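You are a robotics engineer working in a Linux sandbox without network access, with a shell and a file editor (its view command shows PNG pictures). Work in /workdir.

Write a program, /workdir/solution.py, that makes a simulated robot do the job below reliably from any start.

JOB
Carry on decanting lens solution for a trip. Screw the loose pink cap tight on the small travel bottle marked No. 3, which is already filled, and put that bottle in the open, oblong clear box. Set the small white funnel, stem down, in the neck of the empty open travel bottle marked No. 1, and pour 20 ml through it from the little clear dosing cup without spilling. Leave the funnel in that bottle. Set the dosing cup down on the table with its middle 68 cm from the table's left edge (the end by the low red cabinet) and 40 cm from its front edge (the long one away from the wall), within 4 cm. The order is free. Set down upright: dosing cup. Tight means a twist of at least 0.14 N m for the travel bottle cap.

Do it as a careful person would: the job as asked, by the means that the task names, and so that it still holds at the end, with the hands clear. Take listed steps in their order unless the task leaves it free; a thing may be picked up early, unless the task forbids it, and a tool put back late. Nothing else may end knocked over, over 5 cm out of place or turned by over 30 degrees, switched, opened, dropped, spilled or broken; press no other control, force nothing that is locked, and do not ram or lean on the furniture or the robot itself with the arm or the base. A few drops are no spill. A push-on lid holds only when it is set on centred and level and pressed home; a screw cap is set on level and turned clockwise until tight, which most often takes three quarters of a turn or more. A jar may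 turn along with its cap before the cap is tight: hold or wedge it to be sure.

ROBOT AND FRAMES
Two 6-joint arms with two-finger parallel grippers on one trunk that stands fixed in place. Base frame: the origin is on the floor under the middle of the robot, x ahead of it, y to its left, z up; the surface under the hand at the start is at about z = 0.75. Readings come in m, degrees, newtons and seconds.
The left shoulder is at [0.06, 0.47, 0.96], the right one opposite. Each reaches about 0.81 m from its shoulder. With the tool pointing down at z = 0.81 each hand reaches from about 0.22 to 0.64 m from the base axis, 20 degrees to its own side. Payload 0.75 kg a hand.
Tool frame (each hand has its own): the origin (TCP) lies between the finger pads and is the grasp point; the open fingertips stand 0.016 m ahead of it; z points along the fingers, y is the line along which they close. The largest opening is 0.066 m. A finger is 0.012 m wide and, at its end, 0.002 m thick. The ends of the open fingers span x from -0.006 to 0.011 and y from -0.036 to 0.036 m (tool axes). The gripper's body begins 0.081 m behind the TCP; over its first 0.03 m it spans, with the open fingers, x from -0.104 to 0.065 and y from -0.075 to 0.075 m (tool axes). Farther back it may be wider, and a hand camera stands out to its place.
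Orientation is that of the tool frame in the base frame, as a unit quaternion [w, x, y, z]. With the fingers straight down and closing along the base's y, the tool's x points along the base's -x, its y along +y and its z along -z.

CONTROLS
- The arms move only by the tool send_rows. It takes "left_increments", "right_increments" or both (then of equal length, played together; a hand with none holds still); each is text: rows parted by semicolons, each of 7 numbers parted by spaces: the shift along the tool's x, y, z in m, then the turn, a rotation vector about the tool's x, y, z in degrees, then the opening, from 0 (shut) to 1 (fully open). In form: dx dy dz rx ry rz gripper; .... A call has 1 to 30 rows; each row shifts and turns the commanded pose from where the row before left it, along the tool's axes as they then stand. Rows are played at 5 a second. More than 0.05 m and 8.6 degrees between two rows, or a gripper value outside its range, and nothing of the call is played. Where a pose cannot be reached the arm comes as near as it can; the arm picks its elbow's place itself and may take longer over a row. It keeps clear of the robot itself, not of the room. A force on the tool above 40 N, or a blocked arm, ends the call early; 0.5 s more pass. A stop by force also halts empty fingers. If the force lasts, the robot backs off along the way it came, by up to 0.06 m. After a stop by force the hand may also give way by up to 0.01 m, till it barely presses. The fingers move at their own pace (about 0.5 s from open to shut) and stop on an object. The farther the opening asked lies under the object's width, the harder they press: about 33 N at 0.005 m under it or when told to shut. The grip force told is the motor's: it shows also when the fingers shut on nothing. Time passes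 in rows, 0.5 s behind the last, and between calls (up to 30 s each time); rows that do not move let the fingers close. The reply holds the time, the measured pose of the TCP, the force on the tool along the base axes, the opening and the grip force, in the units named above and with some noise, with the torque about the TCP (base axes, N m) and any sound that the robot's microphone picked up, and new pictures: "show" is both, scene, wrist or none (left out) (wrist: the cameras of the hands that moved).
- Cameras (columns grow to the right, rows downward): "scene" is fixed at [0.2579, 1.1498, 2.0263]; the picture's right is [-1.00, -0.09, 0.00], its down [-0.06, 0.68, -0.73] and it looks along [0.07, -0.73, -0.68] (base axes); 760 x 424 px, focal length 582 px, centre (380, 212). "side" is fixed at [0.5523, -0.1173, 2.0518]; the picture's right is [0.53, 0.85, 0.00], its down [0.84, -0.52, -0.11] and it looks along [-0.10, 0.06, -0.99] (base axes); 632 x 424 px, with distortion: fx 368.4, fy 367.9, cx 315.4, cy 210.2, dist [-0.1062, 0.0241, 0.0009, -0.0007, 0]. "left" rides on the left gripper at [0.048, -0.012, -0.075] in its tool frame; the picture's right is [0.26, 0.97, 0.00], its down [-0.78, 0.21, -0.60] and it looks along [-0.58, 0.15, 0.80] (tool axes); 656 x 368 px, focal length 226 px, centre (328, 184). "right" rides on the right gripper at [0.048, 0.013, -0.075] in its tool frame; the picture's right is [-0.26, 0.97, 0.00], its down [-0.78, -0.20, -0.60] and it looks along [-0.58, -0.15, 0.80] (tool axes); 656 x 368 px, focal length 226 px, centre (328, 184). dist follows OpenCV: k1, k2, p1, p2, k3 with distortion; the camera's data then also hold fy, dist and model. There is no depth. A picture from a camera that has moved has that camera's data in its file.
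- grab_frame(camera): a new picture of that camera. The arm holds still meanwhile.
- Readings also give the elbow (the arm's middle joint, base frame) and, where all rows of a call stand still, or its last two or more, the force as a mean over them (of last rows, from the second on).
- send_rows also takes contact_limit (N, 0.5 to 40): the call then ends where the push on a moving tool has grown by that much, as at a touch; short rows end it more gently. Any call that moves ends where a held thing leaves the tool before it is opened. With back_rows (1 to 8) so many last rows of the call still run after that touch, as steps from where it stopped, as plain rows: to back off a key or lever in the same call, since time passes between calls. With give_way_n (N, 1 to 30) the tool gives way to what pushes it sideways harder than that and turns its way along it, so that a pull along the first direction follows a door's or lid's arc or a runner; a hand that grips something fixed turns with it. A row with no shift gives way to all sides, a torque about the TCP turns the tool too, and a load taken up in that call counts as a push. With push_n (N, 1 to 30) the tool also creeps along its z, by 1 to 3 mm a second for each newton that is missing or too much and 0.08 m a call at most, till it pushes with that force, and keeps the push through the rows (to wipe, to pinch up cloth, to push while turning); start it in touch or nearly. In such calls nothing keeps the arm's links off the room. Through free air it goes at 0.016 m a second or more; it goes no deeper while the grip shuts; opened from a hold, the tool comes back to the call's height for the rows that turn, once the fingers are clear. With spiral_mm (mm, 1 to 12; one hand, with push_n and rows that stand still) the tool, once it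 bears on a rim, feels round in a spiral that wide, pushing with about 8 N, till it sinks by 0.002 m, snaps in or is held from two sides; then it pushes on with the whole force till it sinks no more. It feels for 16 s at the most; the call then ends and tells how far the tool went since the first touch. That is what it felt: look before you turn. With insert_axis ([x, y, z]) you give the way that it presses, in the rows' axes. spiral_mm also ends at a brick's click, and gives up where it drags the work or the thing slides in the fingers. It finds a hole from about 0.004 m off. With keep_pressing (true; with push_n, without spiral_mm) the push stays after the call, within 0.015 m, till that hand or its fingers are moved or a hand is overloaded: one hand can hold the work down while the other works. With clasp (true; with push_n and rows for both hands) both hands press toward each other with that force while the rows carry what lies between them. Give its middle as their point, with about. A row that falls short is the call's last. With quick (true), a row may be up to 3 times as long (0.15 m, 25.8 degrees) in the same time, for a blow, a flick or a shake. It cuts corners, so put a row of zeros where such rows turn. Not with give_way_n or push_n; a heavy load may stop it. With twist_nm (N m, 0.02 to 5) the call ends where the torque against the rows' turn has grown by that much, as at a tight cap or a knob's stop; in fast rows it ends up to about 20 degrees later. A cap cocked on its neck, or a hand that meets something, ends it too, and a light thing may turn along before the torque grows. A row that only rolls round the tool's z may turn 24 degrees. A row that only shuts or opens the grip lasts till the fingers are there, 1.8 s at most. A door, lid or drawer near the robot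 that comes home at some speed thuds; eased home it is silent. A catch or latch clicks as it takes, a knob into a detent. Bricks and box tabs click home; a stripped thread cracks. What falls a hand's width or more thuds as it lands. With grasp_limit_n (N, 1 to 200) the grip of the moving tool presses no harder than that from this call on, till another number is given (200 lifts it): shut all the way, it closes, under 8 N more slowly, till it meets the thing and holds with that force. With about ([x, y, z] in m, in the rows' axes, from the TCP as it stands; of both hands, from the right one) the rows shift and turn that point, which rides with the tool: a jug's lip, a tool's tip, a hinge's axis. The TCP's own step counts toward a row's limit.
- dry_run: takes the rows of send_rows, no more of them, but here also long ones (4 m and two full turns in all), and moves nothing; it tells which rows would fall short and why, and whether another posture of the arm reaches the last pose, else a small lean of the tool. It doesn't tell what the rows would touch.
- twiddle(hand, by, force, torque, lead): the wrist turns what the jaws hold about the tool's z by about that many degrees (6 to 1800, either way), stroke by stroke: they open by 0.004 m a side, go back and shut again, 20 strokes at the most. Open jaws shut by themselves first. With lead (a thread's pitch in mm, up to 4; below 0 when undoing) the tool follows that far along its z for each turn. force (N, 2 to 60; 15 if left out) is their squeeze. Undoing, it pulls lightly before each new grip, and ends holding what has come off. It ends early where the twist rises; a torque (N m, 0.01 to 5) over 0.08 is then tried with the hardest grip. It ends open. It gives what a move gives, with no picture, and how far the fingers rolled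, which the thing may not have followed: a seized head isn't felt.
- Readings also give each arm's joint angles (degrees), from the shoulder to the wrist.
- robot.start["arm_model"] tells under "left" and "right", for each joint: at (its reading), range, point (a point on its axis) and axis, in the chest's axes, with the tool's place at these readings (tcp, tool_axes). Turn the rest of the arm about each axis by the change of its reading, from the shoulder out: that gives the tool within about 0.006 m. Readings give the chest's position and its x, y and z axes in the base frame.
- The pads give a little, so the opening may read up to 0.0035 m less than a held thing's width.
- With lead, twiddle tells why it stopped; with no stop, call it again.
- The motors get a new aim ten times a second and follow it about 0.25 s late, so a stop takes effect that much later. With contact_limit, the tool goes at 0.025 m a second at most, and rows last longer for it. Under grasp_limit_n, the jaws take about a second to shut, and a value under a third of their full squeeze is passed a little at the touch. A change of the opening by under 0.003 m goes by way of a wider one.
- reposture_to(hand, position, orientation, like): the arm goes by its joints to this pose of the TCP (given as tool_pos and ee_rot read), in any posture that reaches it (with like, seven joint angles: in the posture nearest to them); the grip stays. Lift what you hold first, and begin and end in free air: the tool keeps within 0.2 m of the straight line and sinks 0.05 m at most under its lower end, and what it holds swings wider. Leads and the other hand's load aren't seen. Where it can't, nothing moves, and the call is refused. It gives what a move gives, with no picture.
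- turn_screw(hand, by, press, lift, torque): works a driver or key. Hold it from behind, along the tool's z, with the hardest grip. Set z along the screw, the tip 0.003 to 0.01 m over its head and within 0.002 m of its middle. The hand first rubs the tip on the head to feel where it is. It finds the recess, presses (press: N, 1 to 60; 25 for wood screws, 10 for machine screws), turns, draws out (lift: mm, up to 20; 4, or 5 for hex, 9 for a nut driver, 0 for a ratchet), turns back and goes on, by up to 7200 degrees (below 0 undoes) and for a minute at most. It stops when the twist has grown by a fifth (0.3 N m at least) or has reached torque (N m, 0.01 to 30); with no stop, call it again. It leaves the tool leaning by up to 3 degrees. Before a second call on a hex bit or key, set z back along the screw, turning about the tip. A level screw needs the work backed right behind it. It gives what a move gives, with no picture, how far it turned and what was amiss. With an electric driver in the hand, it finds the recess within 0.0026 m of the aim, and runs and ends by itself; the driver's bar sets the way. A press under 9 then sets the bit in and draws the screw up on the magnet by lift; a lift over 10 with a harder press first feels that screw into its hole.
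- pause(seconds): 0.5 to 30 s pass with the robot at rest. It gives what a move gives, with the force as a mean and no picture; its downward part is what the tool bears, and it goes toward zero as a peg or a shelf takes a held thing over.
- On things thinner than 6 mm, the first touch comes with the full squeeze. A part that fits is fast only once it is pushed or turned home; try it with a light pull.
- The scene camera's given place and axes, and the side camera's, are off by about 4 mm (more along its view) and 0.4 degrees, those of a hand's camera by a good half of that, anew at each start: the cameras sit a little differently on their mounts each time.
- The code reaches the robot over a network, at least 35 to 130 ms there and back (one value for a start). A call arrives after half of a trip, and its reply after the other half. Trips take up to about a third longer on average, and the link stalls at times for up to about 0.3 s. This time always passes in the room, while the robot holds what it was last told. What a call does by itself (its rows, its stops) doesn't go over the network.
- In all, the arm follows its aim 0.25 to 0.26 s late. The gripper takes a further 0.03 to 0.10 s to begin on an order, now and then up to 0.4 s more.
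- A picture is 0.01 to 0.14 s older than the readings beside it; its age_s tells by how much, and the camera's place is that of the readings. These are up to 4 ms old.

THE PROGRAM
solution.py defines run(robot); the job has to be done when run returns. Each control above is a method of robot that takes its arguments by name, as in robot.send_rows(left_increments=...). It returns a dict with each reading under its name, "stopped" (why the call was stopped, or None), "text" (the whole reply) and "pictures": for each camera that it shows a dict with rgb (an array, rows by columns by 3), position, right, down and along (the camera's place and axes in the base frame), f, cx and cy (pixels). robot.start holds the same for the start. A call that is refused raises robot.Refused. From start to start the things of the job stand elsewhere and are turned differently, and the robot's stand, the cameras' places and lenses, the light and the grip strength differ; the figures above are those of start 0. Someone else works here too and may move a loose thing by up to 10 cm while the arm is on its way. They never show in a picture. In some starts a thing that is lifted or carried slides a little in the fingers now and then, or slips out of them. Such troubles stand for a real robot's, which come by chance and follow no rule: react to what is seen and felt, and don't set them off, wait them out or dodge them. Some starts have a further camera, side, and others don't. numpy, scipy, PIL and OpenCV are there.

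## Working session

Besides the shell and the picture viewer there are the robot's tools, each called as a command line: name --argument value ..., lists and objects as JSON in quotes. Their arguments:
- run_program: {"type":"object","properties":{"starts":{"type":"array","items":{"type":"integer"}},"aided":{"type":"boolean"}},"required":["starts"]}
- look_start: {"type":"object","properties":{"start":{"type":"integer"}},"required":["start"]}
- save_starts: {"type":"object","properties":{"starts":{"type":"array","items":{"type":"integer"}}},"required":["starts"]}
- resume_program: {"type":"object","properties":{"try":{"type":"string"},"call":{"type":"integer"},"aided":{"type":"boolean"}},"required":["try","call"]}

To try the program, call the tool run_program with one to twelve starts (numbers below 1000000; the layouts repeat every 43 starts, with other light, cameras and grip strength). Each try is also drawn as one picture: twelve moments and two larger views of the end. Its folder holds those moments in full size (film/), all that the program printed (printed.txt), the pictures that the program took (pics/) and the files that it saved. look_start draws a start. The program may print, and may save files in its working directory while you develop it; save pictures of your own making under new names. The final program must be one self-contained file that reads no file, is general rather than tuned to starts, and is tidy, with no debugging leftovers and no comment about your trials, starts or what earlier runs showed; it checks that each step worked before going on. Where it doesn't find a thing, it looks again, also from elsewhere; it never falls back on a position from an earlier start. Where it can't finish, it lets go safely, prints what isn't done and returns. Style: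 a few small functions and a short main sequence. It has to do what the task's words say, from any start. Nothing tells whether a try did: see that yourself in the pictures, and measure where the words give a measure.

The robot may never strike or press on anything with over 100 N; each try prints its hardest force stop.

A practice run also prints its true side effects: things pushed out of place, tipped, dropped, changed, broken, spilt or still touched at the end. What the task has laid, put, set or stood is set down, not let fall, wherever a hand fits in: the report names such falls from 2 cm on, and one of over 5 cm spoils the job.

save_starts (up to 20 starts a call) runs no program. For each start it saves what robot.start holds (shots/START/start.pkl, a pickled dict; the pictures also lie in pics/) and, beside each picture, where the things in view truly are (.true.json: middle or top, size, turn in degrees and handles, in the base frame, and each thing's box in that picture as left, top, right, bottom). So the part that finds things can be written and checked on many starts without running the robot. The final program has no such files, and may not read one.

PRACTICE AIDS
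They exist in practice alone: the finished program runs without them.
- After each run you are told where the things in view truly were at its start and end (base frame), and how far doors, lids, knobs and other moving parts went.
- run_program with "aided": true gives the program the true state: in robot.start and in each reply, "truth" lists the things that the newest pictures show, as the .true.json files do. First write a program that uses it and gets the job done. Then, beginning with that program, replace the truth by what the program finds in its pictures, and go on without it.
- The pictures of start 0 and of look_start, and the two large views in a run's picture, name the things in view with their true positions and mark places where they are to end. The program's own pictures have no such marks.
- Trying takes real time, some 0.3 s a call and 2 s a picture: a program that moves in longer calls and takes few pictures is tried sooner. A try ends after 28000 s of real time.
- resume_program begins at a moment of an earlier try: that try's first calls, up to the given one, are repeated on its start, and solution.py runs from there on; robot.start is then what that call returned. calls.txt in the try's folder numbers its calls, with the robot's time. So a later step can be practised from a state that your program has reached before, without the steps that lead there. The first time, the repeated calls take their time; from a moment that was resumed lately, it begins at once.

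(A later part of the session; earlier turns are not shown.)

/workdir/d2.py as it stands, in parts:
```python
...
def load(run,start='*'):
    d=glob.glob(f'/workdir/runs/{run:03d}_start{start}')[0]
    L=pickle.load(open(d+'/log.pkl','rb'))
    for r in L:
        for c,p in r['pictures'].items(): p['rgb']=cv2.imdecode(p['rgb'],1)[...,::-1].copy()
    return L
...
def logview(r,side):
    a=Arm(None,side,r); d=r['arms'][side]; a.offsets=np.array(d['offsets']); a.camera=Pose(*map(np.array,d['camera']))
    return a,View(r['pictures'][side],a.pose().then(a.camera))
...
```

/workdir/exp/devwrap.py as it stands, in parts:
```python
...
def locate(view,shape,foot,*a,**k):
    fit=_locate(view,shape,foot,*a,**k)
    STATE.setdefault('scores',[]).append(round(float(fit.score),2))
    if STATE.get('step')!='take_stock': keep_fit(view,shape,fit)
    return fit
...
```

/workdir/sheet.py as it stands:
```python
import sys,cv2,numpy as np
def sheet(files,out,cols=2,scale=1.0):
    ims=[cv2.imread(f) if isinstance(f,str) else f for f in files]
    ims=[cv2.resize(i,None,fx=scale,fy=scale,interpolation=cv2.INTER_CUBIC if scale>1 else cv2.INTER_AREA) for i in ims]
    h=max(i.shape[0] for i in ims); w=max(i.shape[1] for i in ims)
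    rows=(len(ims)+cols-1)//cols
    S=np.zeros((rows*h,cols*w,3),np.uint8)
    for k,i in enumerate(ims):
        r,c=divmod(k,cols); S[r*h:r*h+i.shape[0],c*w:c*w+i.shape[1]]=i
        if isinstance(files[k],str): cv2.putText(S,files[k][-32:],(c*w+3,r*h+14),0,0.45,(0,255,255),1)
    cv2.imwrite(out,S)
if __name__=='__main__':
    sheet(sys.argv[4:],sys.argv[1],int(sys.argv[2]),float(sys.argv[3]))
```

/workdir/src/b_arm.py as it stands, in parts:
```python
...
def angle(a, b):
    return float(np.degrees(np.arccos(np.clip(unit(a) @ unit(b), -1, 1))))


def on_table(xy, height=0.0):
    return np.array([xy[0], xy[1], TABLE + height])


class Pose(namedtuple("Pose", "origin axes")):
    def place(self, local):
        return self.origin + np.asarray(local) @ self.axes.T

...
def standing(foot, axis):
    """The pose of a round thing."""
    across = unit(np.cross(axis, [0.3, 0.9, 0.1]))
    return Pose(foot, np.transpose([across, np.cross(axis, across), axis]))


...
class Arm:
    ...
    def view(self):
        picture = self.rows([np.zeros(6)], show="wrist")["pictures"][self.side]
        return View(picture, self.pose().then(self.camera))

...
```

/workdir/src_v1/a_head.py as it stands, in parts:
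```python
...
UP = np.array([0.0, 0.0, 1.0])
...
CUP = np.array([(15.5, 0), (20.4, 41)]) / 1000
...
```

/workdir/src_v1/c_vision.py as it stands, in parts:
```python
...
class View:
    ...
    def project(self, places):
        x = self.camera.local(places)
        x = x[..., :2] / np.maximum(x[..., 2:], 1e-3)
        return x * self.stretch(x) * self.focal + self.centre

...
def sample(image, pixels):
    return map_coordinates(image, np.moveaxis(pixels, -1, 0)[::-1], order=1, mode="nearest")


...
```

View /workdir/runs/027_start0/film.png

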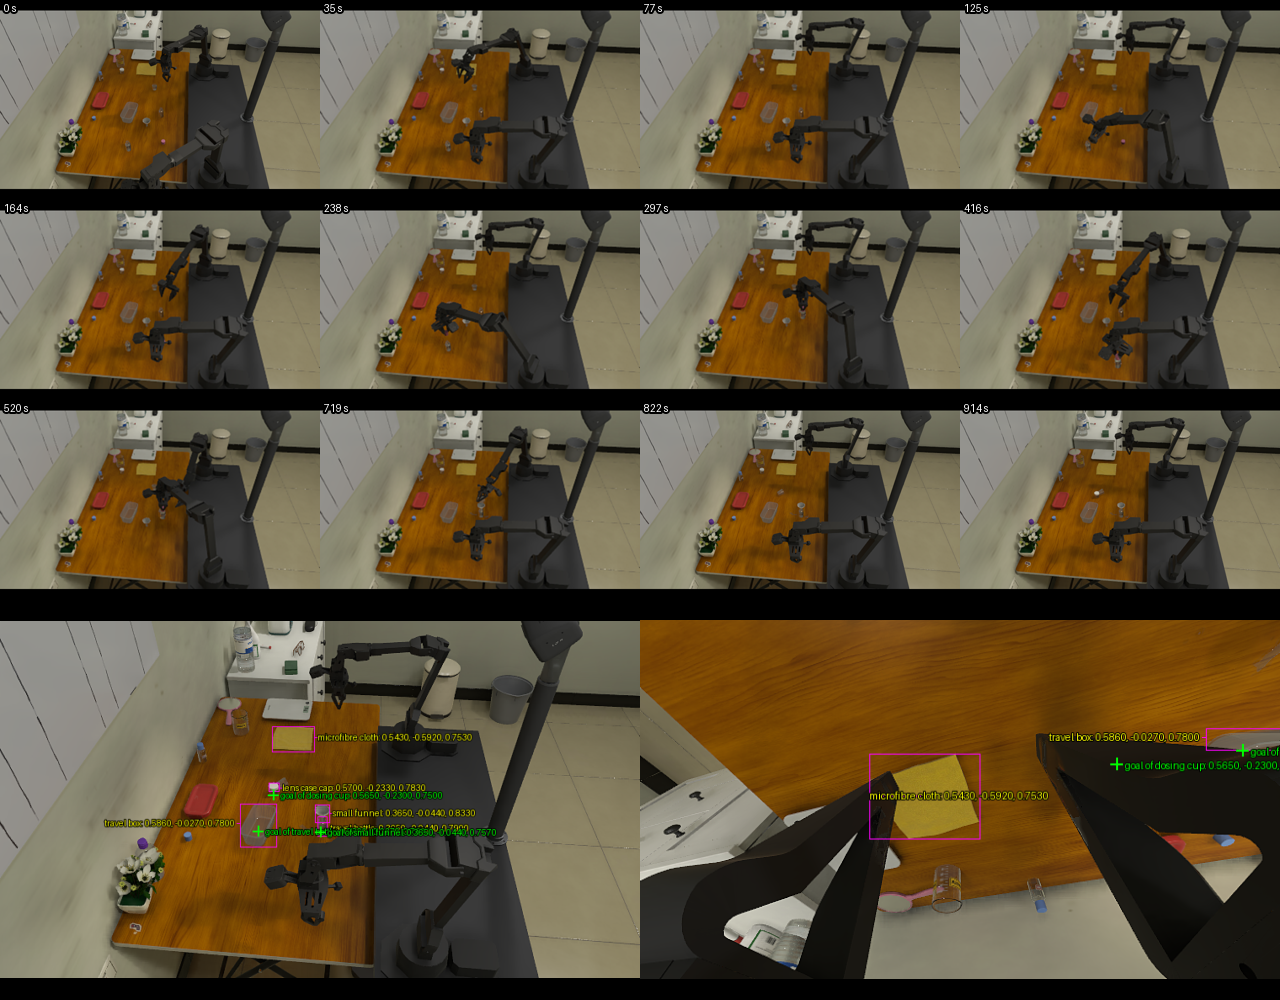

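```bash
cd /workdir; for s in 1 2 3; do echo == $s; cut -c1-250 runs/027_start$s/dev.txt | awk '/free_cup/{g=1} g' | head -50; done; grep -n "grip(" src_v1/*.py; python3 - <<'E'
import pickle
for s in range(4):
    L=pickle.load(open(f'runs/027_start{s}/log.pkl','rb'))
    print(s,[(i,d['right_finger_gap'],d['right_finger_force']) for i,d in enumerate(L) if d['args'].get('grasp_limit_n') and 'right_increments' in d['args']])
E
```

```text
== 1
[222 t580] free_cup 
[222 t580] seat_funnel 
[222 t580] set_down ('left', [325, 115, 750])
[225 t585]   load l b3 0.66 foot [-2.6  0.4 82.5] up [ 0.7  1.3 -0. ] gap 0.0248 true tilt 2 err [1 1 4] z 25 rel 319
[231 t594]   sees l b3 True [0.87] moved [1.9 1.  0. ] err (array([2, 2]), 0)
[231 t594] pick ('funnel', 'right', 25, None)
[234 t604]   sees r funnel True [0.88] moved [ 0.2  0.5 -0.2] err (array([2, 2]), 0)
[237 t607]   sees r funnel True [0.88] moved [-0.6 -0.6  0.1] err (array([2, 1]), 0)
[244 t622]   load r funnel 0.82 foot [25.1 -0.6 50.7] up [-0.7 -0.5  0.3] gap 0.0448 true tilt 2 err [ 2  1 -2] z 118 
[246 t625]   load r funnel 0.82 foot [25.2 -0.6 50.4] up [ 0.  0. -0.] gap 0.0448 true tilt 1 err [ 3  1 -1] z 127 
[246 t625]   sees r b1 True [0.77] moved [ 1.5  0.3 -2.8] err (array([4, 2]), 0)
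[248 t628]   load r funnel 0.81 foot [25.1 -0.7 50.5] up [-0.1  0.   0. ] gap 0.0448 true tilt 1 err [ 2  2 -1] z 100 
[248 t628]   sees r b1 True [0.79] moved [-1.6 -1.   2.6] err (array([2, 1]), 0)
[264 t647]   home 16 calls, miss [-0.6  0.4  0. ]
[266 t649]   load r funnel 0.72 foot [25.3 -0.8 50.2] up [-0.1 -0.2  0.1] gap 0.0448 true tilt 1 err [ 2  2 -1] z 79 
[268 t652]   load r funnel 0.79 foot [25.5 -0.8 50.1] up [-0.  -0.3  0. ] gap 0.0448 true tilt 1 err [ 3  1 -1] z 98 
[268 t652]   sees r b1 True [0.72] moved [ 1.2  0.9 -0. ] err (array([2, 1]), 0)
[275 t660]   home 7 calls, miss [-0.  -0.1  0.7]
[277 t662]   load r funnel 0.67 foot [25.3 -0.9 50.3] up [-0.1  0.2  0. ] gap 0.0448 true tilt 0 err [ 3  1 -1] z 74 
[283 t672]   sees r b1 True [0.76] moved [0.8 0.9 1.1] err (array([3, 2]), 0)
[283 t672] pour 
[283 t672] pick ('cup', 'right', 55, None)
[285 t676]   sees r cup True [0.85] moved [-0.6 -0.1 -0. ] err (array([4, 1]), 0)
[288 t684]   sees r cup True [0.6] moved [-1.2 -0.   0.8] err (array([3, 1]), 0)
[293 t696]   call r ['heard: crack'] tcp [ 413 -327  778] q5 0 F [-1.4, -0.8, 7.7] M [-0.14, 0.25, 0.0] gaps 0.0658 0.0304
[295 t701]   load r cup 0.39 foot [21.4 -0.4 19.7] up [ 0. -0. -0.] gap 0.0302 true tilt 0 err [ 8  3 -2] z 124 
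[297 t706]   load r cup 0.28 foot [21.4 -0.4 19.7] up [-0.  0.  0.] gap 0.0302 true tilt 0 err [5 4 0] z 154 
[297 t706]   sees r b1 True [0.62] moved [0.5 2.2 0.2] err (array([4, 4]), 0)
[337 t805]   load r cup 0.31 foot [21.4 -0.4 19.7] up [0. 0. 0.] gap 0.03 true tilt 0 err [ 5  4 -1] z 156 
[337 t805]   sees r b1 True [0.61] moved [-0.6 -0.9 -0.1] err (array([3, 3]), 0)
[337 t805]   filled? b1 0.0
[337 t805] park_cup 
[337 t805] set_down ('right', [520, -278, 750])
[340 t813]   load r cup 0.5 foot [20.6 -1.4 26.3] up [-0.2  0.3  0.3] gap 0.03 true tilt 1 err [12  4 -5] z 19 
[346 t824]   sees r cup True [0.52] moved [-9.  -2.4 -0.8] err (array([6, 3]), 0)
== 2
[199 t560] free_cup 
[199 t560] seat_funnel 
[199 t560] set_down ('left', [310, 130, 750])
[202 t566]   load l b3 0.65 foot [-2.1  0.1 84.7] up [-0.2  0.1 -0. ] gap 0.0248 true tilt 1 err [-1  1  2] z 25 rel 202
[208 t576]   sees l b3 True [0.85] moved [-0.1  1.3  0.3] err (array([-1,  0]), 0)
[208 t576] pick ('funnel', 'left', 15, None)
[210 t581]   sees l funnel True [0.94] moved [-0.  -0.8  0.6] err (array([-1,  0]), 0)
[213 t585]   sees l funnel True [0.94] moved [-0.3  0.1 -0. ] err (array([-1,  0]), 0)
[220 t600]   load l funnel 0.7 foot [16.4  0.4 53. ] up [ 0.5 -0.6 -0.1] gap 0.0443 true tilt 2 err [0 0 0] z 115 
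[220 t600] set_down ('left', [430, 115, 750])
[224 t606]   load l funnel 0.74 foot [16.4  0.4 52.8] up [-0.1  0.1  0. ] gap 0.0443 true tilt 0 err [-1  0  0] z 24 
[230 t617]   sees l funnel True [0.94] moved [ 0.  -1.6  0.2] err (array([-1,  0]), 0)
[230 t617] pick ('funnel', 'left', 25, None)
[233 t621]   sees l funnel True [0.94] moved [ 0.3  0.4 -0.2] err (array([-1,  1]), 0)
[236 t625]   sees l funnel True [0.93] moved [-0.  -0.1  0.2] err (array([-1,  1]), 0)
[244 t641]   load l funnel 0.77 foot [21.5  0.2 48.9] up [ 0.1  0.  -0.1] gap 0.0449 true tilt 1 err [-1  0  0] z 118 
[246 t647]   load l funnel 0.82 foot [23.4 -1.1 47.5] up [-1.2  2.2  0.6] gap 0.0432 true tilt 2 err [-2  1  0] z 122 
[246 t647]   sees l b1 True [0.81] moved [ 1.2 -0.5 -3.8] err (array([-1, -1]), 0)
[248 t650]   load l funnel 0.8 foot [23.3 -1.1 47.6] up [ 0.   0.1 -0. ] gap 0.0432 true tilt 0 err [-3  1  0] z 96 
[248 t650]   sees l b1 True [0.76] moved [-2.   1.9  4.1] err (array([-3,  1]), 0)
[250 t653]   call l ['stops so far: 1, the hardest at 40 N', 'stopped in row 4 (left hand): the force on the tool passed its limit at 40 N (the readings are from after the '] tcp [403 -85 891] q5 -3 F [-11.1, 17.0, -2.8] M [-0.21, -0.28, 0.01] gaps 0
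[250 t653] TROUBLE the left arm was held up: stopped in row 4 (left hand): the force on the tool passed its limit at 40 N (the readings are from after the stop); the commanded pose is now the measured one
[250 t653] regroup 
[250 t653] TROUBLE the left arm cannot reach [ 0.4  -0.09  0.93]
[250 t653] regroup 
[250 t653] TROUBLE the left arm cannot reach [ 0.4  -0.09  0.93]
[250 t653] regroup 
[250 t653] TROUBLE the left arm cannot reach [ 0.4  -0.09  0.93]
[250 t653] park_cup 
[250 t653] set_down ('left', [325, -80, 750])
[250 t653] TROUBLE the left arm cannot reach [ 0.4  -0.09  0.93]
[250 t653] regroup 
[250 t653] TROUBLE the left arm cannot reach [ 0.4  -0.09  0.93]
[250 t653] regroup 
[250 t653] TROUBLE the left arm cannot reach [ 0.4  -0.09  0.93]
[250 t653] regroup 
[250 t653] TROUBLE the left arm cannot reach [ 0.4  -0.09  0.93]
[250 t653] set_down ('left', [325, -80, 750])
[250 t653] TROUBLE the left arm cannot reach [ 0.4  -0.09  0.93]
[250 t653] regroup 
[250 t653] TROUBLE the left arm cannot reach [ 0.4  -0.09  0.93]
[250 t653] regroup 
[250 t653] TROUBLE the left arm cannot reach [ 0.4  -0.09  0.93]
[250 t653] regroup 
[250 t653] TROUBLE the left arm cannot reach [ 0.4  -0.09  0.93]
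== 3
[224 t648] free_cup 
[224 t648] seat_funnel 
[224 t648] set_down ('left', [340, 115, 750])
[227 t653]   load l b3 0.66 foot [ 1.6 -0.1 82.7] up [ 0.2  0.1 -0. ] gap 0.025 true tilt 0 err [-1  0  3] z 24 rel 305
[233 t664]   sees l b3 True [0.82] moved [ 1.9 -0.1 -0.1] err (array([-1,  1]), 0)
[233 t664] pick ('funnel', 'right', 25, None)
[236 t674]   sees r funnel True [0.79] moved [ 0.3 -0.   0.5] err (array([0, 1]), 0)
[239 t678]   sees r funnel True [0.83] moved [ 0.  -0.4 -0.2] err (array([0, 0]), 0)
[250 t698]   load r funnel 0.72 foot [26.4 -0.4 50.5] up [ 0.1 -1.5 -0. ] gap 0.046 true tilt 1 err [1 0 0] z 118 
[252 t702]   load r funnel 0.79 foot [26.4 -0.4 50.4] up [ 0.1  0.2 -0. ] gap 0.046 true tilt 1 err [ 1  1 -1] z 129 
[252 t702]   sees r b1 True [0.62] moved [ 0.3  0.5 -1.7] err (array([1, 1]), 0)
[254 t704]   load r funnel 0.67 foot [26.1 -0.4 50.8] up [ 0.1  0.3 -0. ] gap 0.046 true tilt 1 err [ 1  1 -1] z 89 
[254 t704]   sees r b1 True [0.71] moved [-1.3 -0.9  2.3] err (array([0, 0]), 0)
[265 t718]   home 11 calls, miss [-0.3  0.4  0.4]
[267 t720]   load r funnel 0.64 foot [26.1 -0.4 50.7] up [-0.  0.  0.] gap 0.046 true tilt 2 err [ 0  1 -1] z 77 
[273 t730]   sees r b1 True [0.71] moved [1.2 1.5 1.2] err (array([1, 2]), 0)
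[273 t730] pour 
[273 t730] pick ('cup', 'right', 55, None)
[275 t735]   sees r cup True [0.82] moved [ 0.4 -0.5 -0.1] err (array([7, 0]), 0)
[278 t744]   sees r cup True [0.54] moved [-2.6 -0.1  0. ] err (array([4, 0]), 0)
[289 t767]   load r cup 0.45 foot [22.3 -0.  17.7] up [ 0.1 -0.1 -0.1] gap 0.0335 true tilt 0 err [7 1 2] z 125 
[291 t773]   load r cup 0.34 foot [22.3 -0.  17.7] up [-0.  0.  0.] gap 0.0335 true tilt 1 err [1 1 3] z 149 
[291 t773]   sees r b1 True [0.63] moved [ 0.4  1.6 -1.4] err (array([1, 4]), 0)
[336 t880]   load r cup 0.29 foot [22.3 -0.  17.7] up [0. 0. 0.] gap 0.0335 true tilt 1 err [2 1 2] z 153 
[336 t880]   sees r b1 True [0.58] moved [1.2 0.4 0.6] err (array([2, 4]), 0)
[336 t880]   filled? b1 0.0
[336 t880] park_cup 
[336 t880] set_down ('right', [528, -282, 750])
[339 t888]   load r cup 0.56 foot [22.8 -0.2 22.8] up [ 0.3  0.2 -0.5] gap 0.0335 true tilt 1 err [ 8  3 -4] z 20 
[345 t898]   sees r cup True [0.65] moved [-9.  -2.  -0.7] err (array([1, 0]), 0)
src_v1/b_arm.py:253:    def grip(self, width, force=None):
src_v1/f_handling.py:63:    arm.grip(thing.opening)
src_v1/f_handling.py:67:    arm.grip(0, thing.force)
src_v1/f_handling.py:74:    arm.grip(arm.load.thing.opening)
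src_v1/f_handling.py:77:    arm.grip(0.066)
src_v1/g_job.py:35:    right.grip(0, 200)
src_v1/g_job.py:39:    right.grip(0.066)
0 [(125, 0.0288, 32.6), (148, 0.0287, 32.7), (171, 0.0284, 32.4), (193, 0.0288, 32.8), (216, 0.0458, 4.8), (217, 0.0438, 31.9), (250, 0.033, 6.8), (251, 0.0304, 31.0), (351, 0.0347, 7.9), (352, 0.0342, 32.4)]
1 [(151, 0.0296, 32.6), (174, 0.029, 33.1), (196, 0.0288, 32.6), (218, 0.0288, 32.9), (241, 0.0472, 7.0), (242, 0.0448, 31.5), (292, 0.0344, 6.3), (293, 0.0304, 28.2)]
2 [(123, 0.0295, 33.1), (145, 0.0293, 32.7), (168, 0.029, 32.8), (195, 0.029, 32.4)]
3 [(136, 0.03, 22.3), (164, 0.03, 23.3), (192, 0.0296, 22.8), (220, 0.0296, 22.8), (247, 0.0472, 6.4), (248, 0.046, 20.1), (286, 0.0351, 5.9), (287, 0.0335, 20.7)]
```

```bash
cd /workdir; grep -n "Thing(" src_v1/*.py; sed -n 55,80p src_v1/f_handling.py; sed -n 25,45p src_v1/g_job.py; python3 - <<'E'
import pickle,glob
for f in sorted(glob.glob('runs/0[12]*_start*/log.pkl')):
    L=pickle.load(open(f,'rb'))
    print(f[5:16],[(i,d['args']['grasp_limit_n'],d['right_finger_gap'],d['right_finger_force']) for i,d in enumerate(L) if d['args'].get('grasp_limit_n') and 'right_increments' in d['args']][:8])
E
```

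```text
src_v1/d_world.py:40:            Thing("the pink cap", CAP, 0.021, 200), Thing("bottle No. 3", BOTTLE, 0.046, 20),
src_v1/d_world.py:41:            Thing("bottle No. 1", BOTTLE, 0.046, 10), Thing("the funnel", FUNNEL, 0.053, 7),
src_v1/d_world.py:42:            Thing("the dosing cup", CUP, 0.025, 12)]
src_v1/d_world.py:43:        self.capped = Thing("the capped bottle", CAPPED, 0.078, 200)
src_v1/d_world.py:44:        self.funnelled = Thing("the bottle with the funnel", FUNNELLED, 0.046, 10)
def pick(world, grip, thing):
    arm, up, roll = grip
    view = look_at(world, arm, thing.at(thing.height / 2), 25)
    if not (view and world.sees(arm, thing, view)):
        raise Trouble(f"{thing.name} is no longer where it was")
    arm.travel(thing.at(thing.waist), up, APPROACH * UP, roll)
    if not world.sees(arm, thing):
        raise Trouble(f"{thing.name} is no longer where it was")
    arm.grip(thing.opening)
    arm.go(thing.at(thing.waist), up, 0.03 * UP, speed=0.06)
    arm.go(thing.at(thing.waist), up, 0.002 * UP, speed=0.04, within=0.0015)
    arm.load, thing.foot = Load(thing, arm.pose().local(thing.foot) * [1, 0, 1], up), None
    arm.grip(0, thing.force)
    arm.rise()
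    check_load(arm)


def release(arm):
    """Open the fingers and draw them back the way they came."""
    arm.grip(arm.load.thing.opening)
    arm.load = None
    arm.go(arm.pose().origin, arm.up, APPROACH * UP, speed=0.06)
    arm.grip(0.066)


def set_down(world, arm, foot, roll=None):


def tighten_cap(world):
    """The right hand holds the bottle in the air while the left one turns the cap."""
    left, right = take(world, world.capped, grips([world.left], [0]), lambda grip: grip.arm is world.left), world.right
    left.travel(np.array([0.33, 0.12, 1.0]), -UP, roll=-60)
    check_load(left)
    body = left.pose().place(left.load.foot + 0.026 * left.load.up)
    for back, speed in ((0.12, 0.15), (0.06, 0.1), (0, 0.05)):
        right.go(body, leaning(90), back * UP, speed=speed, within=0.003)
    right.grip(0, 200)
    held = abs(right.read("finger_gap") - world.capped.width) < 0.008
    tight = held and any(left.rows([[0, 0, 0, 0, 0, 2.5]] * 30, twist_nm=TIGHT)["stopped"] for _ in range(3))
    left.aim, left.synced = left.joints(), False
    right.grip(0.066)
    right.go(right.pose().origin, leaning(90), 0.12 * UP, speed=0.1)
    right.park()
    if not tight:
        raise Trouble("the cap did not come tight")


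010_start2/ []
011_start2/ []
012_start2/ []
013_start2/ [(1, 200, 0.0293, 32.8)]
014_start2/ [(21, 7, 0.0473, 5.8), (62, 12, 0.0341, 10.1)]
015_start2/ []
015_start5/ []
016_start2/ []
016_start5/ []
016_start9/ []
017_start0/ []
017_start1/ []
017_start11 []
017_start13 []
017_start16 []
017_start23 []
017_start28 []
017_start3/ []
017_start31 []
017_start4/ []
017_start5/ []
017_start7/ []
018_start0/ []
018_start23 []
018_start3/ []
018_start31 []
019_start0/ []
019_start1/ [(129, 200, 0.0304, 32.9), (154, 200, 0.0252, 33.3)]
019_start2/ []
019_start3/ []
020_start0/ [(106, 200, 0.0293, 33.2), (131, 200, 0.025, 33.4), (155, 7, 0.0473, 6.5)]
020_start1/ [(135, 200, 0.0292, 33.5), (161, 200, 0.025, 32.6), (217, 12, 0.0338, 9.7)]
020_start2/ [(101, 200, 0.029, 32.7)]
020_start3/ [(128, 200, 0.03, 22.6), (153, 200, 0.0254, 22.9)]
021_start0/ []
022_start0/ []
023_start0/ [(1, 25, 0.0457, 20.1)]
024_start0/ [(1, 200, 0.0451, 29.2)]
025_start0/ []
026_start3/ []
027_start0/ [(125, 200, 0.0288, 32.6), (148, 200, 0.0287, 32.7), (171, 200, 0.0284, 32.4), (193, 200, 0.0288, 32.8), (216, 7, 0.0458, 4.8), (217, 200, 0.0438, 31.9), (250, 7, 0.033, 6.8), (251, 200, 0.0304, 31.0)]
027_start1/ [(151, 200, 0.0296, 32.6), (174, 200, 0.029, 33.1), (196, 200, 0.0288, 32.6), (218, 200, 0.0288, 32.9), (241, 7, 0.0472, 7.0), (242, 200, 0.0448, 31.5), (292, 7, 0.0344, 6.3), (293, 200, 0.0304, 28.2)]
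027_start2/ [(123, 200, 0.0295, 33.1), (145, 200, 0.0293, 32.7), (168, 200, 0.029, 32.8), (195, 200, 0.029, 32.4)]
027_start3/ [(136, 200, 0.03, 22.3), (164, 200, 0.03, 23.3), (192, 200, 0.0296, 22.8), (220, 200, 0.0296, 22.8), (247, 7, 0.0472, 6.4), (248, 200, 0.046, 20.1), (286, 7, 0.0351, 5.9), (287, 200, 0.0335, 20.7)]
```

```bash
cd /workdir; python3 - <<'E'
import pickle
L=pickle.load(open('runs/027_start2/log.pkl','rb'))
for i in range(243,251):
    d=L[i]; print(i,d['call'],d['left_tool_pos'],d['left_joint angles'],d['left_wrist_force'],d['left_finger_gap'],len(d['args'].get('left_increments','').split(';')))
print(L[250]['text'][:900])
for s,rng in ((0,range(219,240,2)),(1,range(244,280,4)),(3,range(250,270,3))):
  L=pickle.load(open(f'runs/027_start{s}/log.pkl','rb'))
  for i in rng:
    d=L[i]; print(s,i,d['right_tool_pos'],d['right_joint angles'],d['right_wrist_force'])
E
python3 - <<'E'
import pickle,glob,numpy as np
rows=[]
for f in sorted(glob.glob('/workdir/runs/02[07]_start*/log.pkl')):
    for d in pickle.load(open(f,'rb')):
        for s in ('left','right'):
            if f'{s}_increments' in d['args'] and 'push_n' not in d['args']:
                rows.append((d[f'{s}_joint angles'][3],np.linalg.norm(d[f'{s}_wrist_force'])))
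r=np.array(rows)
for lo in range(25,130,5):
    m=(r[:,0]>=lo)&(r[:,0]<lo+5)
    if m.any(): print(lo,m.sum(),np.round(np.percentile(r[m,1],[50,90,100]),1))
E
```

```text
243 send_rows [0.4319, 0.1202, 0.9217] [43.1, 19.4, 0.0, 93.9, 0.5, 43.4, 4.2] [2.2, 0.0, -9.1] 0.0449 11
244 send_rows [0.432, 0.12, 0.9222] [43.1, 19.3, 0.0, 93.8, 0.5, 43.4, 4.2] [2.2, -0.3, -8.8] 0.0449 1
245 send_rows [0.4033, -0.0792, 0.9261] [57.9, 49.4, 0.0, 40.8, 0.3, 65.8, 5.9] [-18.6, 28.8, -4.1] 0.0432 22
246 send_rows [0.4033, -0.0794, 0.9261] [57.9, 49.4, 0.0, 40.8, 0.3, 65.8, 5.9] [-15.6, 26.8, -3.8] 0.0432 1
247 send_rows [0.4085, -0.0832, 0.8991] [57.7, 54.9, 0.0, 34.9, 0.2, 68.3, 3.8] [-19.0, 29.1, -4.8] 0.0432 3
248 send_rows [0.4087, -0.0832, 0.8992] [57.7, 54.9, 0.0, 34.9, 0.2, 68.4, 3.8] [-18.0, 29.1, -2.7] 0.0432 1
249 send_rows [0.4074, -0.0801, 0.8892] [57.7, 55.0, 0.0, 36.4, 0.2, 68.0, 3.3] [11.1, -18.8, -2.1] 0.0432 4
250 send_rows [0.4075, -0.08, 0.8922] [57.7, 54.5, 0.0, 36.9, 0.2, 67.6, 3.3] [-11.1, 17.0, -2.8] 0.0432 4
t: 653.1
left_tool_pos: [0.4075, -0.08, 0.8922]
left_ee_rot: [0.157, 0.448, 0.875, -0.094]
left_wrist_force: [-11.1, 17.0, -2.8]
left_moment: [-0.21, -0.28, 0.01]
left_finger_gap: 0.0432
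left_finger_force: 32.0
left_joint angles: [57.7, 54.5, 0.0, 36.9, 0.2, 67.6, 3.3]
left_elbow: [0.209, 0.2341, 1.086]
right_tool_pos: [0.3343, -0.4707, 1.0322]
right_ee_rot: [0.031, -0.009, 0.999, -0.014]
right_wrist_force: [1.1, 0.0, 0.2]
right_moment: [0.0, -0.03, -0.03]
right_finger_gap: 0.066
right_finger_force: 0.0
right_joint angles: [1.0, -18.1, 0.0, 114.3, -1.6, 80.3, 0.1]
right_elbow: [0.0242, -0.471, 1.2641]
left joints allow a turn about the tool's z of: [170.0, -170.0]
chest position: [0.0, -0.0001, 0.9601]
chest axes: [[1.0, 0.0, 0.0], [0.0, 1.0, 0.0], [0.0, 0.0, 1.0]]
stops so far: 1, the hardest at 40 N
stopped in row 4 (left hand): the force on the tool passed its limit at 40 N (the readi
0 219 [0.4482, 0.059, 0.9176] [53.6, 51.7, 0.0, 38.3, 0.3, 65.1, -1.3] [-0.5, -0.8, -8.3]
0 221 [0.3585, -0.0422, 0.9378] [55.1, 18.8, 0.0, 92.3, 0.1, 42.6, -2.1] [11.6, 14.7, -0.2]
0 223 [0.3591, -0.0415, 0.9062] [55.0, 21.5, 0.0, 94.6, 0.2, 37.8, -2.4] [0.5, 1.9, 5.8]
0 225 [0.3613, -0.041, 0.9022] [55.0, 22.2, 0.0, 94.2, -0.2, 37.7, -1.9] [-9.3, -12.3, 1.1]
0 227 [0.3617, -0.0391, 0.9009] [54.9, 22.4, 0.0, 94.4, 0.2, 36.8, -2.1] [1.8, 4.4, 5.0]
0 229 [0.3603, -0.0414, 0.8951] [54.9, 22.4, 0.0, 95.5, 0.2, 35.6, -2.0] [2.7, 2.7, 4.1]
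0 231 [0.3601, -0.0418, 0.8929] [54.9, 22.5, 0.0, 96.0, 0.2, 34.8, -2.0] [2.0, 2.6, 6.0]
0 233 [0.3604, -0.0417, 0.8884] [54.9, 22.9, 0.0, 96.3, 0.2, 34.1, -2.0] [1.9, 3.4, 6.0]
0 235 [0.3607, -0.0413, 0.8818] [54.9, 23.5, 0.0, 96.7, 0.2, 33.0, -2.0] [0.2, 1.8, 6.7]
0 237 [0.3599, -0.042, 0.8623] [55.0, 25.2, 0.0, 98.3, 0.2, 29.4, -2.0] [0.9, 1.7, 8.3]
0 239 [0.3414, -0.0676, 0.9186] [54.9, 15.5, 0.0, 100.9, 0.4, 38.6, -2.4] [7.6, 12.1, -4.0]
1 244 [0.3448, -0.0747, 0.9254] [54.3, 15.1, 0.0, 99.5, -0.4, 42.1, 1.7] [0.3, 1.0, -8.2]
1 248 [0.3405, -0.1498, 0.9061] [48.7, 6.0, 0.0, 117.4, 0.2, 31.5, 2.3] [-0.7, 0.6, 5.7]
1 252 [0.3377, -0.1512, 0.8969] [49.0, 6.7, 0.0, 118.3, -0.2, 30.4, 3.1] [-2.0, -5.4, 4.3]
1 256 [0.3385, -0.1497, 0.889] [49.1, 7.8, 0.0, 118.9, -0.3, 28.5, 3.2] [0.1, 2.3, 7.3]
1 260 [0.3389, -0.1507, 0.8992] [48.9, 6.6, 0.0, 118.1, -0.2, 30.6, 2.9] [2.0, 0.0, 6.7]
1 264 [0.3378, -0.1501, 0.8888] [49.1, 7.7, 0.0, 118.9, -0.4, 28.6, 3.3] [1.3, -0.1, 6.6]
1 268 [0.3373, -0.152, 0.9047] [48.9, 5.8, 0.0, 117.7, 0.1, 32.2, 3.2] [2.4, 3.6, -6.9]
1 272 [0.3404, -0.1489, 0.8967] [48.8, 7.1, 0.0, 118.2, 0.4, 29.6, 2.8] [0.3, 1.8, 7.0]
1 276 [0.34, -0.1491, 0.8808] [48.8, 8.9, 0.0, 119.4, 0.4, 26.5, 2.7] [1.2, 0.9, 7.5]
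3 250 [0.2524, 0.0179, 0.9254] [68.5, 21.6, 0.0, 89.5, -0.1, 45.7, 12.5] [0.2, 0.8, -8.6]
3 253 [0.3632, -0.001, 0.8968] [57.1, 29.3, 0.0, 82.8, -0.2, 43.7, 11.5] [1.7, 2.7, 5.7]
3 256 [0.3654, 0.0047, 0.9074] [57.2, 29.0, 0.0, 81.6, 0.2, 43.8, 11.1] [-7.1, -11.8, 0.5]
3 259 [0.3631, 0.0022, 0.8979] [57.3, 29.0, 0.0, 83.6, 0.2, 41.8, 11.0] [6.8, 9.5, 2.8]
3 262 [0.3629, 0.0016, 0.8944] [57.2, 29.0, 0.0, 84.4, 0.2, 40.5, 10.9] [2.7, 6.6, 3.2]
3 265 [0.3633, 0.0007, 0.8909] [57.1, 29.1, 0.0, 85.2, 0.3, 39.3, 10.7] [0.6, 2.8, 3.9]
3 268 [0.3645, -0.0002, 0.8724] [56.9, 30.5, 0.0, 86.7, 0.5, 36.2, 10.4] [0.8, 3.1, 5.8]
30 10 [30.5 35.  35.1]
35 19 [26.4 35.5 36.4]
40 15 [30.3 32.6 34.5]
45 11 [11.3 30.2 31.2]
50 25 [24.1 29.3 31.3]
55 32 [20.7 28.1 28.8]
60 50 [19.3 24.8 28.1]
65 79 [16.3 22.7 27.5]
70 101 [13.2 21.1 23.4]
75 74 [16.9 19.9 25.4]
80 97 [15.1 18.5 23. ]
85 62 [11.6 19.5 21.5]
90 168 [10.5 17.8 20.9]
95 106 [ 9.6 15.6 18.7]
100 139 [10.3 15.3 17.7]
105 154 [10.9 15.3 18.3]
110 170 [11.7 14.8 18.5]
115 200 [ 8.9 14.  17.3]
120 144 [11.3 16.1 18.2]
125 66 [12.4 15.  16.8]
```

```bash
cd /workdir; cat d2.py | head -40; python3 - <<'E'
import pickle,cv2,numpy as np
ims=[]
for s,cs in ((0,(246,253,255,294,297,340)),(1,(288,295,297,337,340,346))):
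    L=pickle.load(open(f'runs/027_start{s}/log.pkl','rb'))
    for c in cs:
        im=cv2.imdecode(L[c]['pictures']['right']['rgb'],1)[20:300,170:490]
        cv2.putText(im,f's{s} c{c}',(3,14),0,0.5,(255,255,255),1); ims.append(im)
cv2.imwrite('v/a.png',np.vstack([np.hstack(ims[i:i+4]) for i in (0,4,8)]))
E
```

```text
import pickle,glob,json,sys
exec(''.join(open(p).read()+'\n' for p in sorted(glob.glob('/workdir/src/*.py'))))
from sheet import sheet
np.set_printoptions(precision=4,suppress=True,linewidth=170)
def mm(v): return np.round(np.asarray(v)*1e3,1)
def load(run,start='*'):
    d=glob.glob(f'/workdir/runs/{run:03d}_start{start}')[0]
    L=pickle.load(open(d+'/log.pkl','rb'))
    for r in L:
        for c,p in r['pictures'].items(): p['rgb']=cv2.imdecode(p['rgb'],1)[...,::-1].copy()
    return L
def shot(s):
    st=pickle.load(open(f'/workdir/shots/{s}/start.pkl','rb'))
    T={}
    for c in st['pictures']:
        for t in json.load(open(f'/workdir/shots/{s}/pics/000_{c}.true.json'))['things']:
            T[(t['name'],tuple(t.get('centre',t.get('top'))))]=t
    return st,list(T.values())
def logview(r,side):
    a=Arm(None,side,r); d=r['arms'][side]; a.offsets=np.array(d['offsets']); a.camera=Pose(*map(np.array,d['camera']))
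    return a,View(r['pictures'][side],a.pose().then(a.camera))
def zoom(view,centre,r,size=500):
    z=size/(2*r); M=np.array([[z,0,size/2-z*centre[0]],[0,z,size/2-z*centre[1]]])
    return cv2.warpAffine(view.picture['rgb'][...,::-1].copy(),M,(size,size),flags=cv2.INTER_CUBIC),M
def dots(im,M,px,col):
    for p in px: cv2.circle(im,tuple(np.round(M@[*p,1]).astype(int).tolist()),1,col,-1)
```

View /workdir/v/a.png

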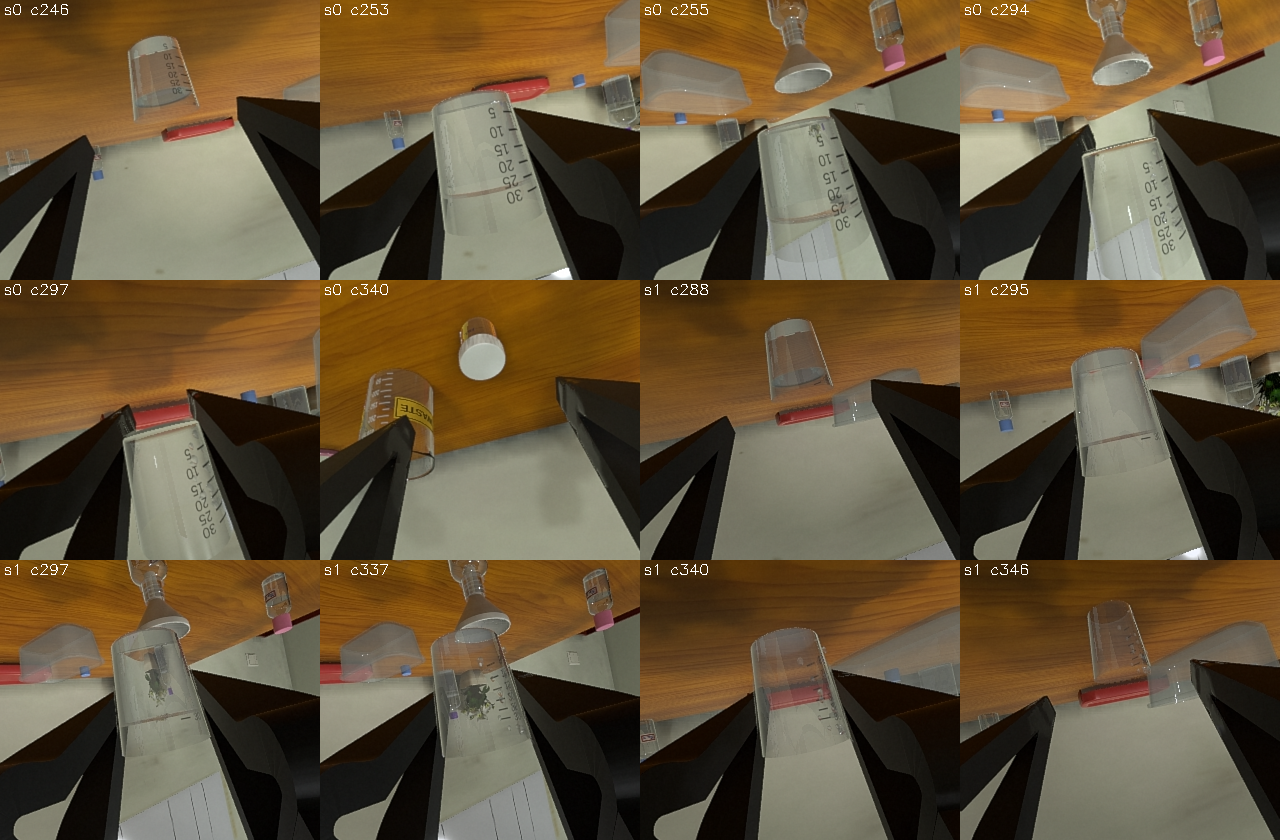

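```bash
cd /workdir; cat > t22.py <<'E'
from d2 import *
import os
def top(view,shape,fit):
    ring=standing(fit.foot,fit.axis).place(np.c_[np.mgrid[-1:1:5j,-1:1:5j].reshape(2,-1).T*0.5*shape[-1,0],np.full(25,shape[-1,1])])
    px=view.project(ring); r,g,b=(sample(view.rgb[...,k],px) for k in range(3))
    return np.median(b/(r+1)),np.median(b)
out={'cup':[],'case':[]}
for d in sorted(glob.glob('runs/0[12][0789]_start*')):
    if not os.path.exists(d+'/log.pkl'): continue
    L=pickle.load(open(d+'/log.pkl','rb'))
    for i,r in enumerate(L[:110]+L[330:343]):
        for side in ('left','right'):
            if side not in r['pictures'] or 'arms' not in r or not r.get('truth'): continue
            for t in r['truth']:
                k={'dosing cup':'cup','lens case cap':'case'}.get(t['name'])
                if not k or 'centre' not in t or t.get('tilt',0)>5: continue
                p=r['pictures'][side]
                if p['rgb'].ndim<3: p['rgb']=cv2.imdecode(p['rgb'],1)[...,::-1].copy()
                a,v=logview(r,side); foot=on_table(t['centre'])
                dist=np.linalg.norm(foot-v.camera.origin)
                if dist>0.45 or r[side+'_finger_gap']<0.06 or not sample(v.free,v.project([foot+0.02*UP]))[0]: continue
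                f=locate(v,CUP,foot,span=0.03)
                if f.score>0.45: out[k].append((d[5:],i,round(dist,2),round(angle(v.camera.origin-foot,UP)),round(f.score,2),*np.round(top(v,CUP,f),2)))
for k,o in out.items():
    print(k,len(o)); o.sort(key=lambda x:x[5])
    for x in o[:3]+o[-8:]: print('  ',x)
E
time python3 t22.py 2>&1 | sed 's/np.float[0-9]*//g'
```

```text
cup 126
   ('018_start31', 53, (0.45), 61, (0.69), (0.36), (55.94))
   ('017_start13', 15, (0.34), 55, (0.71), (0.37), (57.74))
   ('027_start2', 45, (0.43), 64, (0.71), (0.4), (55.29))
   ('027_start0', 29, (0.25), 43, (0.76), (0.74), (76.08))
   ('027_start1', 39, (0.27), 48, (0.75), (0.74), (74.53))
   ('017_start16', 13, (0.25), 45, (0.67), (0.75), (81.97))
   ('019_start3', 27, (0.25), 43, (0.63), (0.75), (83.41))
   ('018_start3', 27, (0.25), 43, (0.63), (0.76), (83.47))
   ('020_start3', 27, (0.25), 43, (0.62), (0.76), (83.5))
   ('027_start3', 27, (0.25), 43, (0.66), (0.76), (82.88))
   ('017_start0', 7, (0.38), 32, (0.82), (0.77), (83.96))
case 18
   ('018_start23', 35, (0.24), 42, (0.72), (0.8), (167.18))
   ('018_start23', 37, (0.25), 46, (0.74), (0.8), (177.44))
   ('018_start23', 63, (0.24), 44, (0.74), (0.8), (178.47))
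   ('018_start0', 33, (0.24), 43, (0.74), (0.96), (196.0))
   ('019_start0', 33, (0.24), 44, (0.75), (0.96), (197.41))
   ('019_start0', 101, (0.24), 42, (0.73), (0.96), (195.68))
   ('020_start0', 33, (0.24), 43, (0.76), (0.96), (197.57))
   ('027_start0', 120, (0.23), 36, (0.76), (0.96), (191.46))
   ('019_start0', 98, (0.24), 46, (0.75), (0.97), (207.73))
   ('027_start0', 35, (0.24), 43, (0.76), (0.97), (196.0))
   ('027_start0', 118, (0.25), 44, (0.76), (0.97), (196.35))
real	0m20.549s
user	0m20.238s
sys	0m0.392s
```

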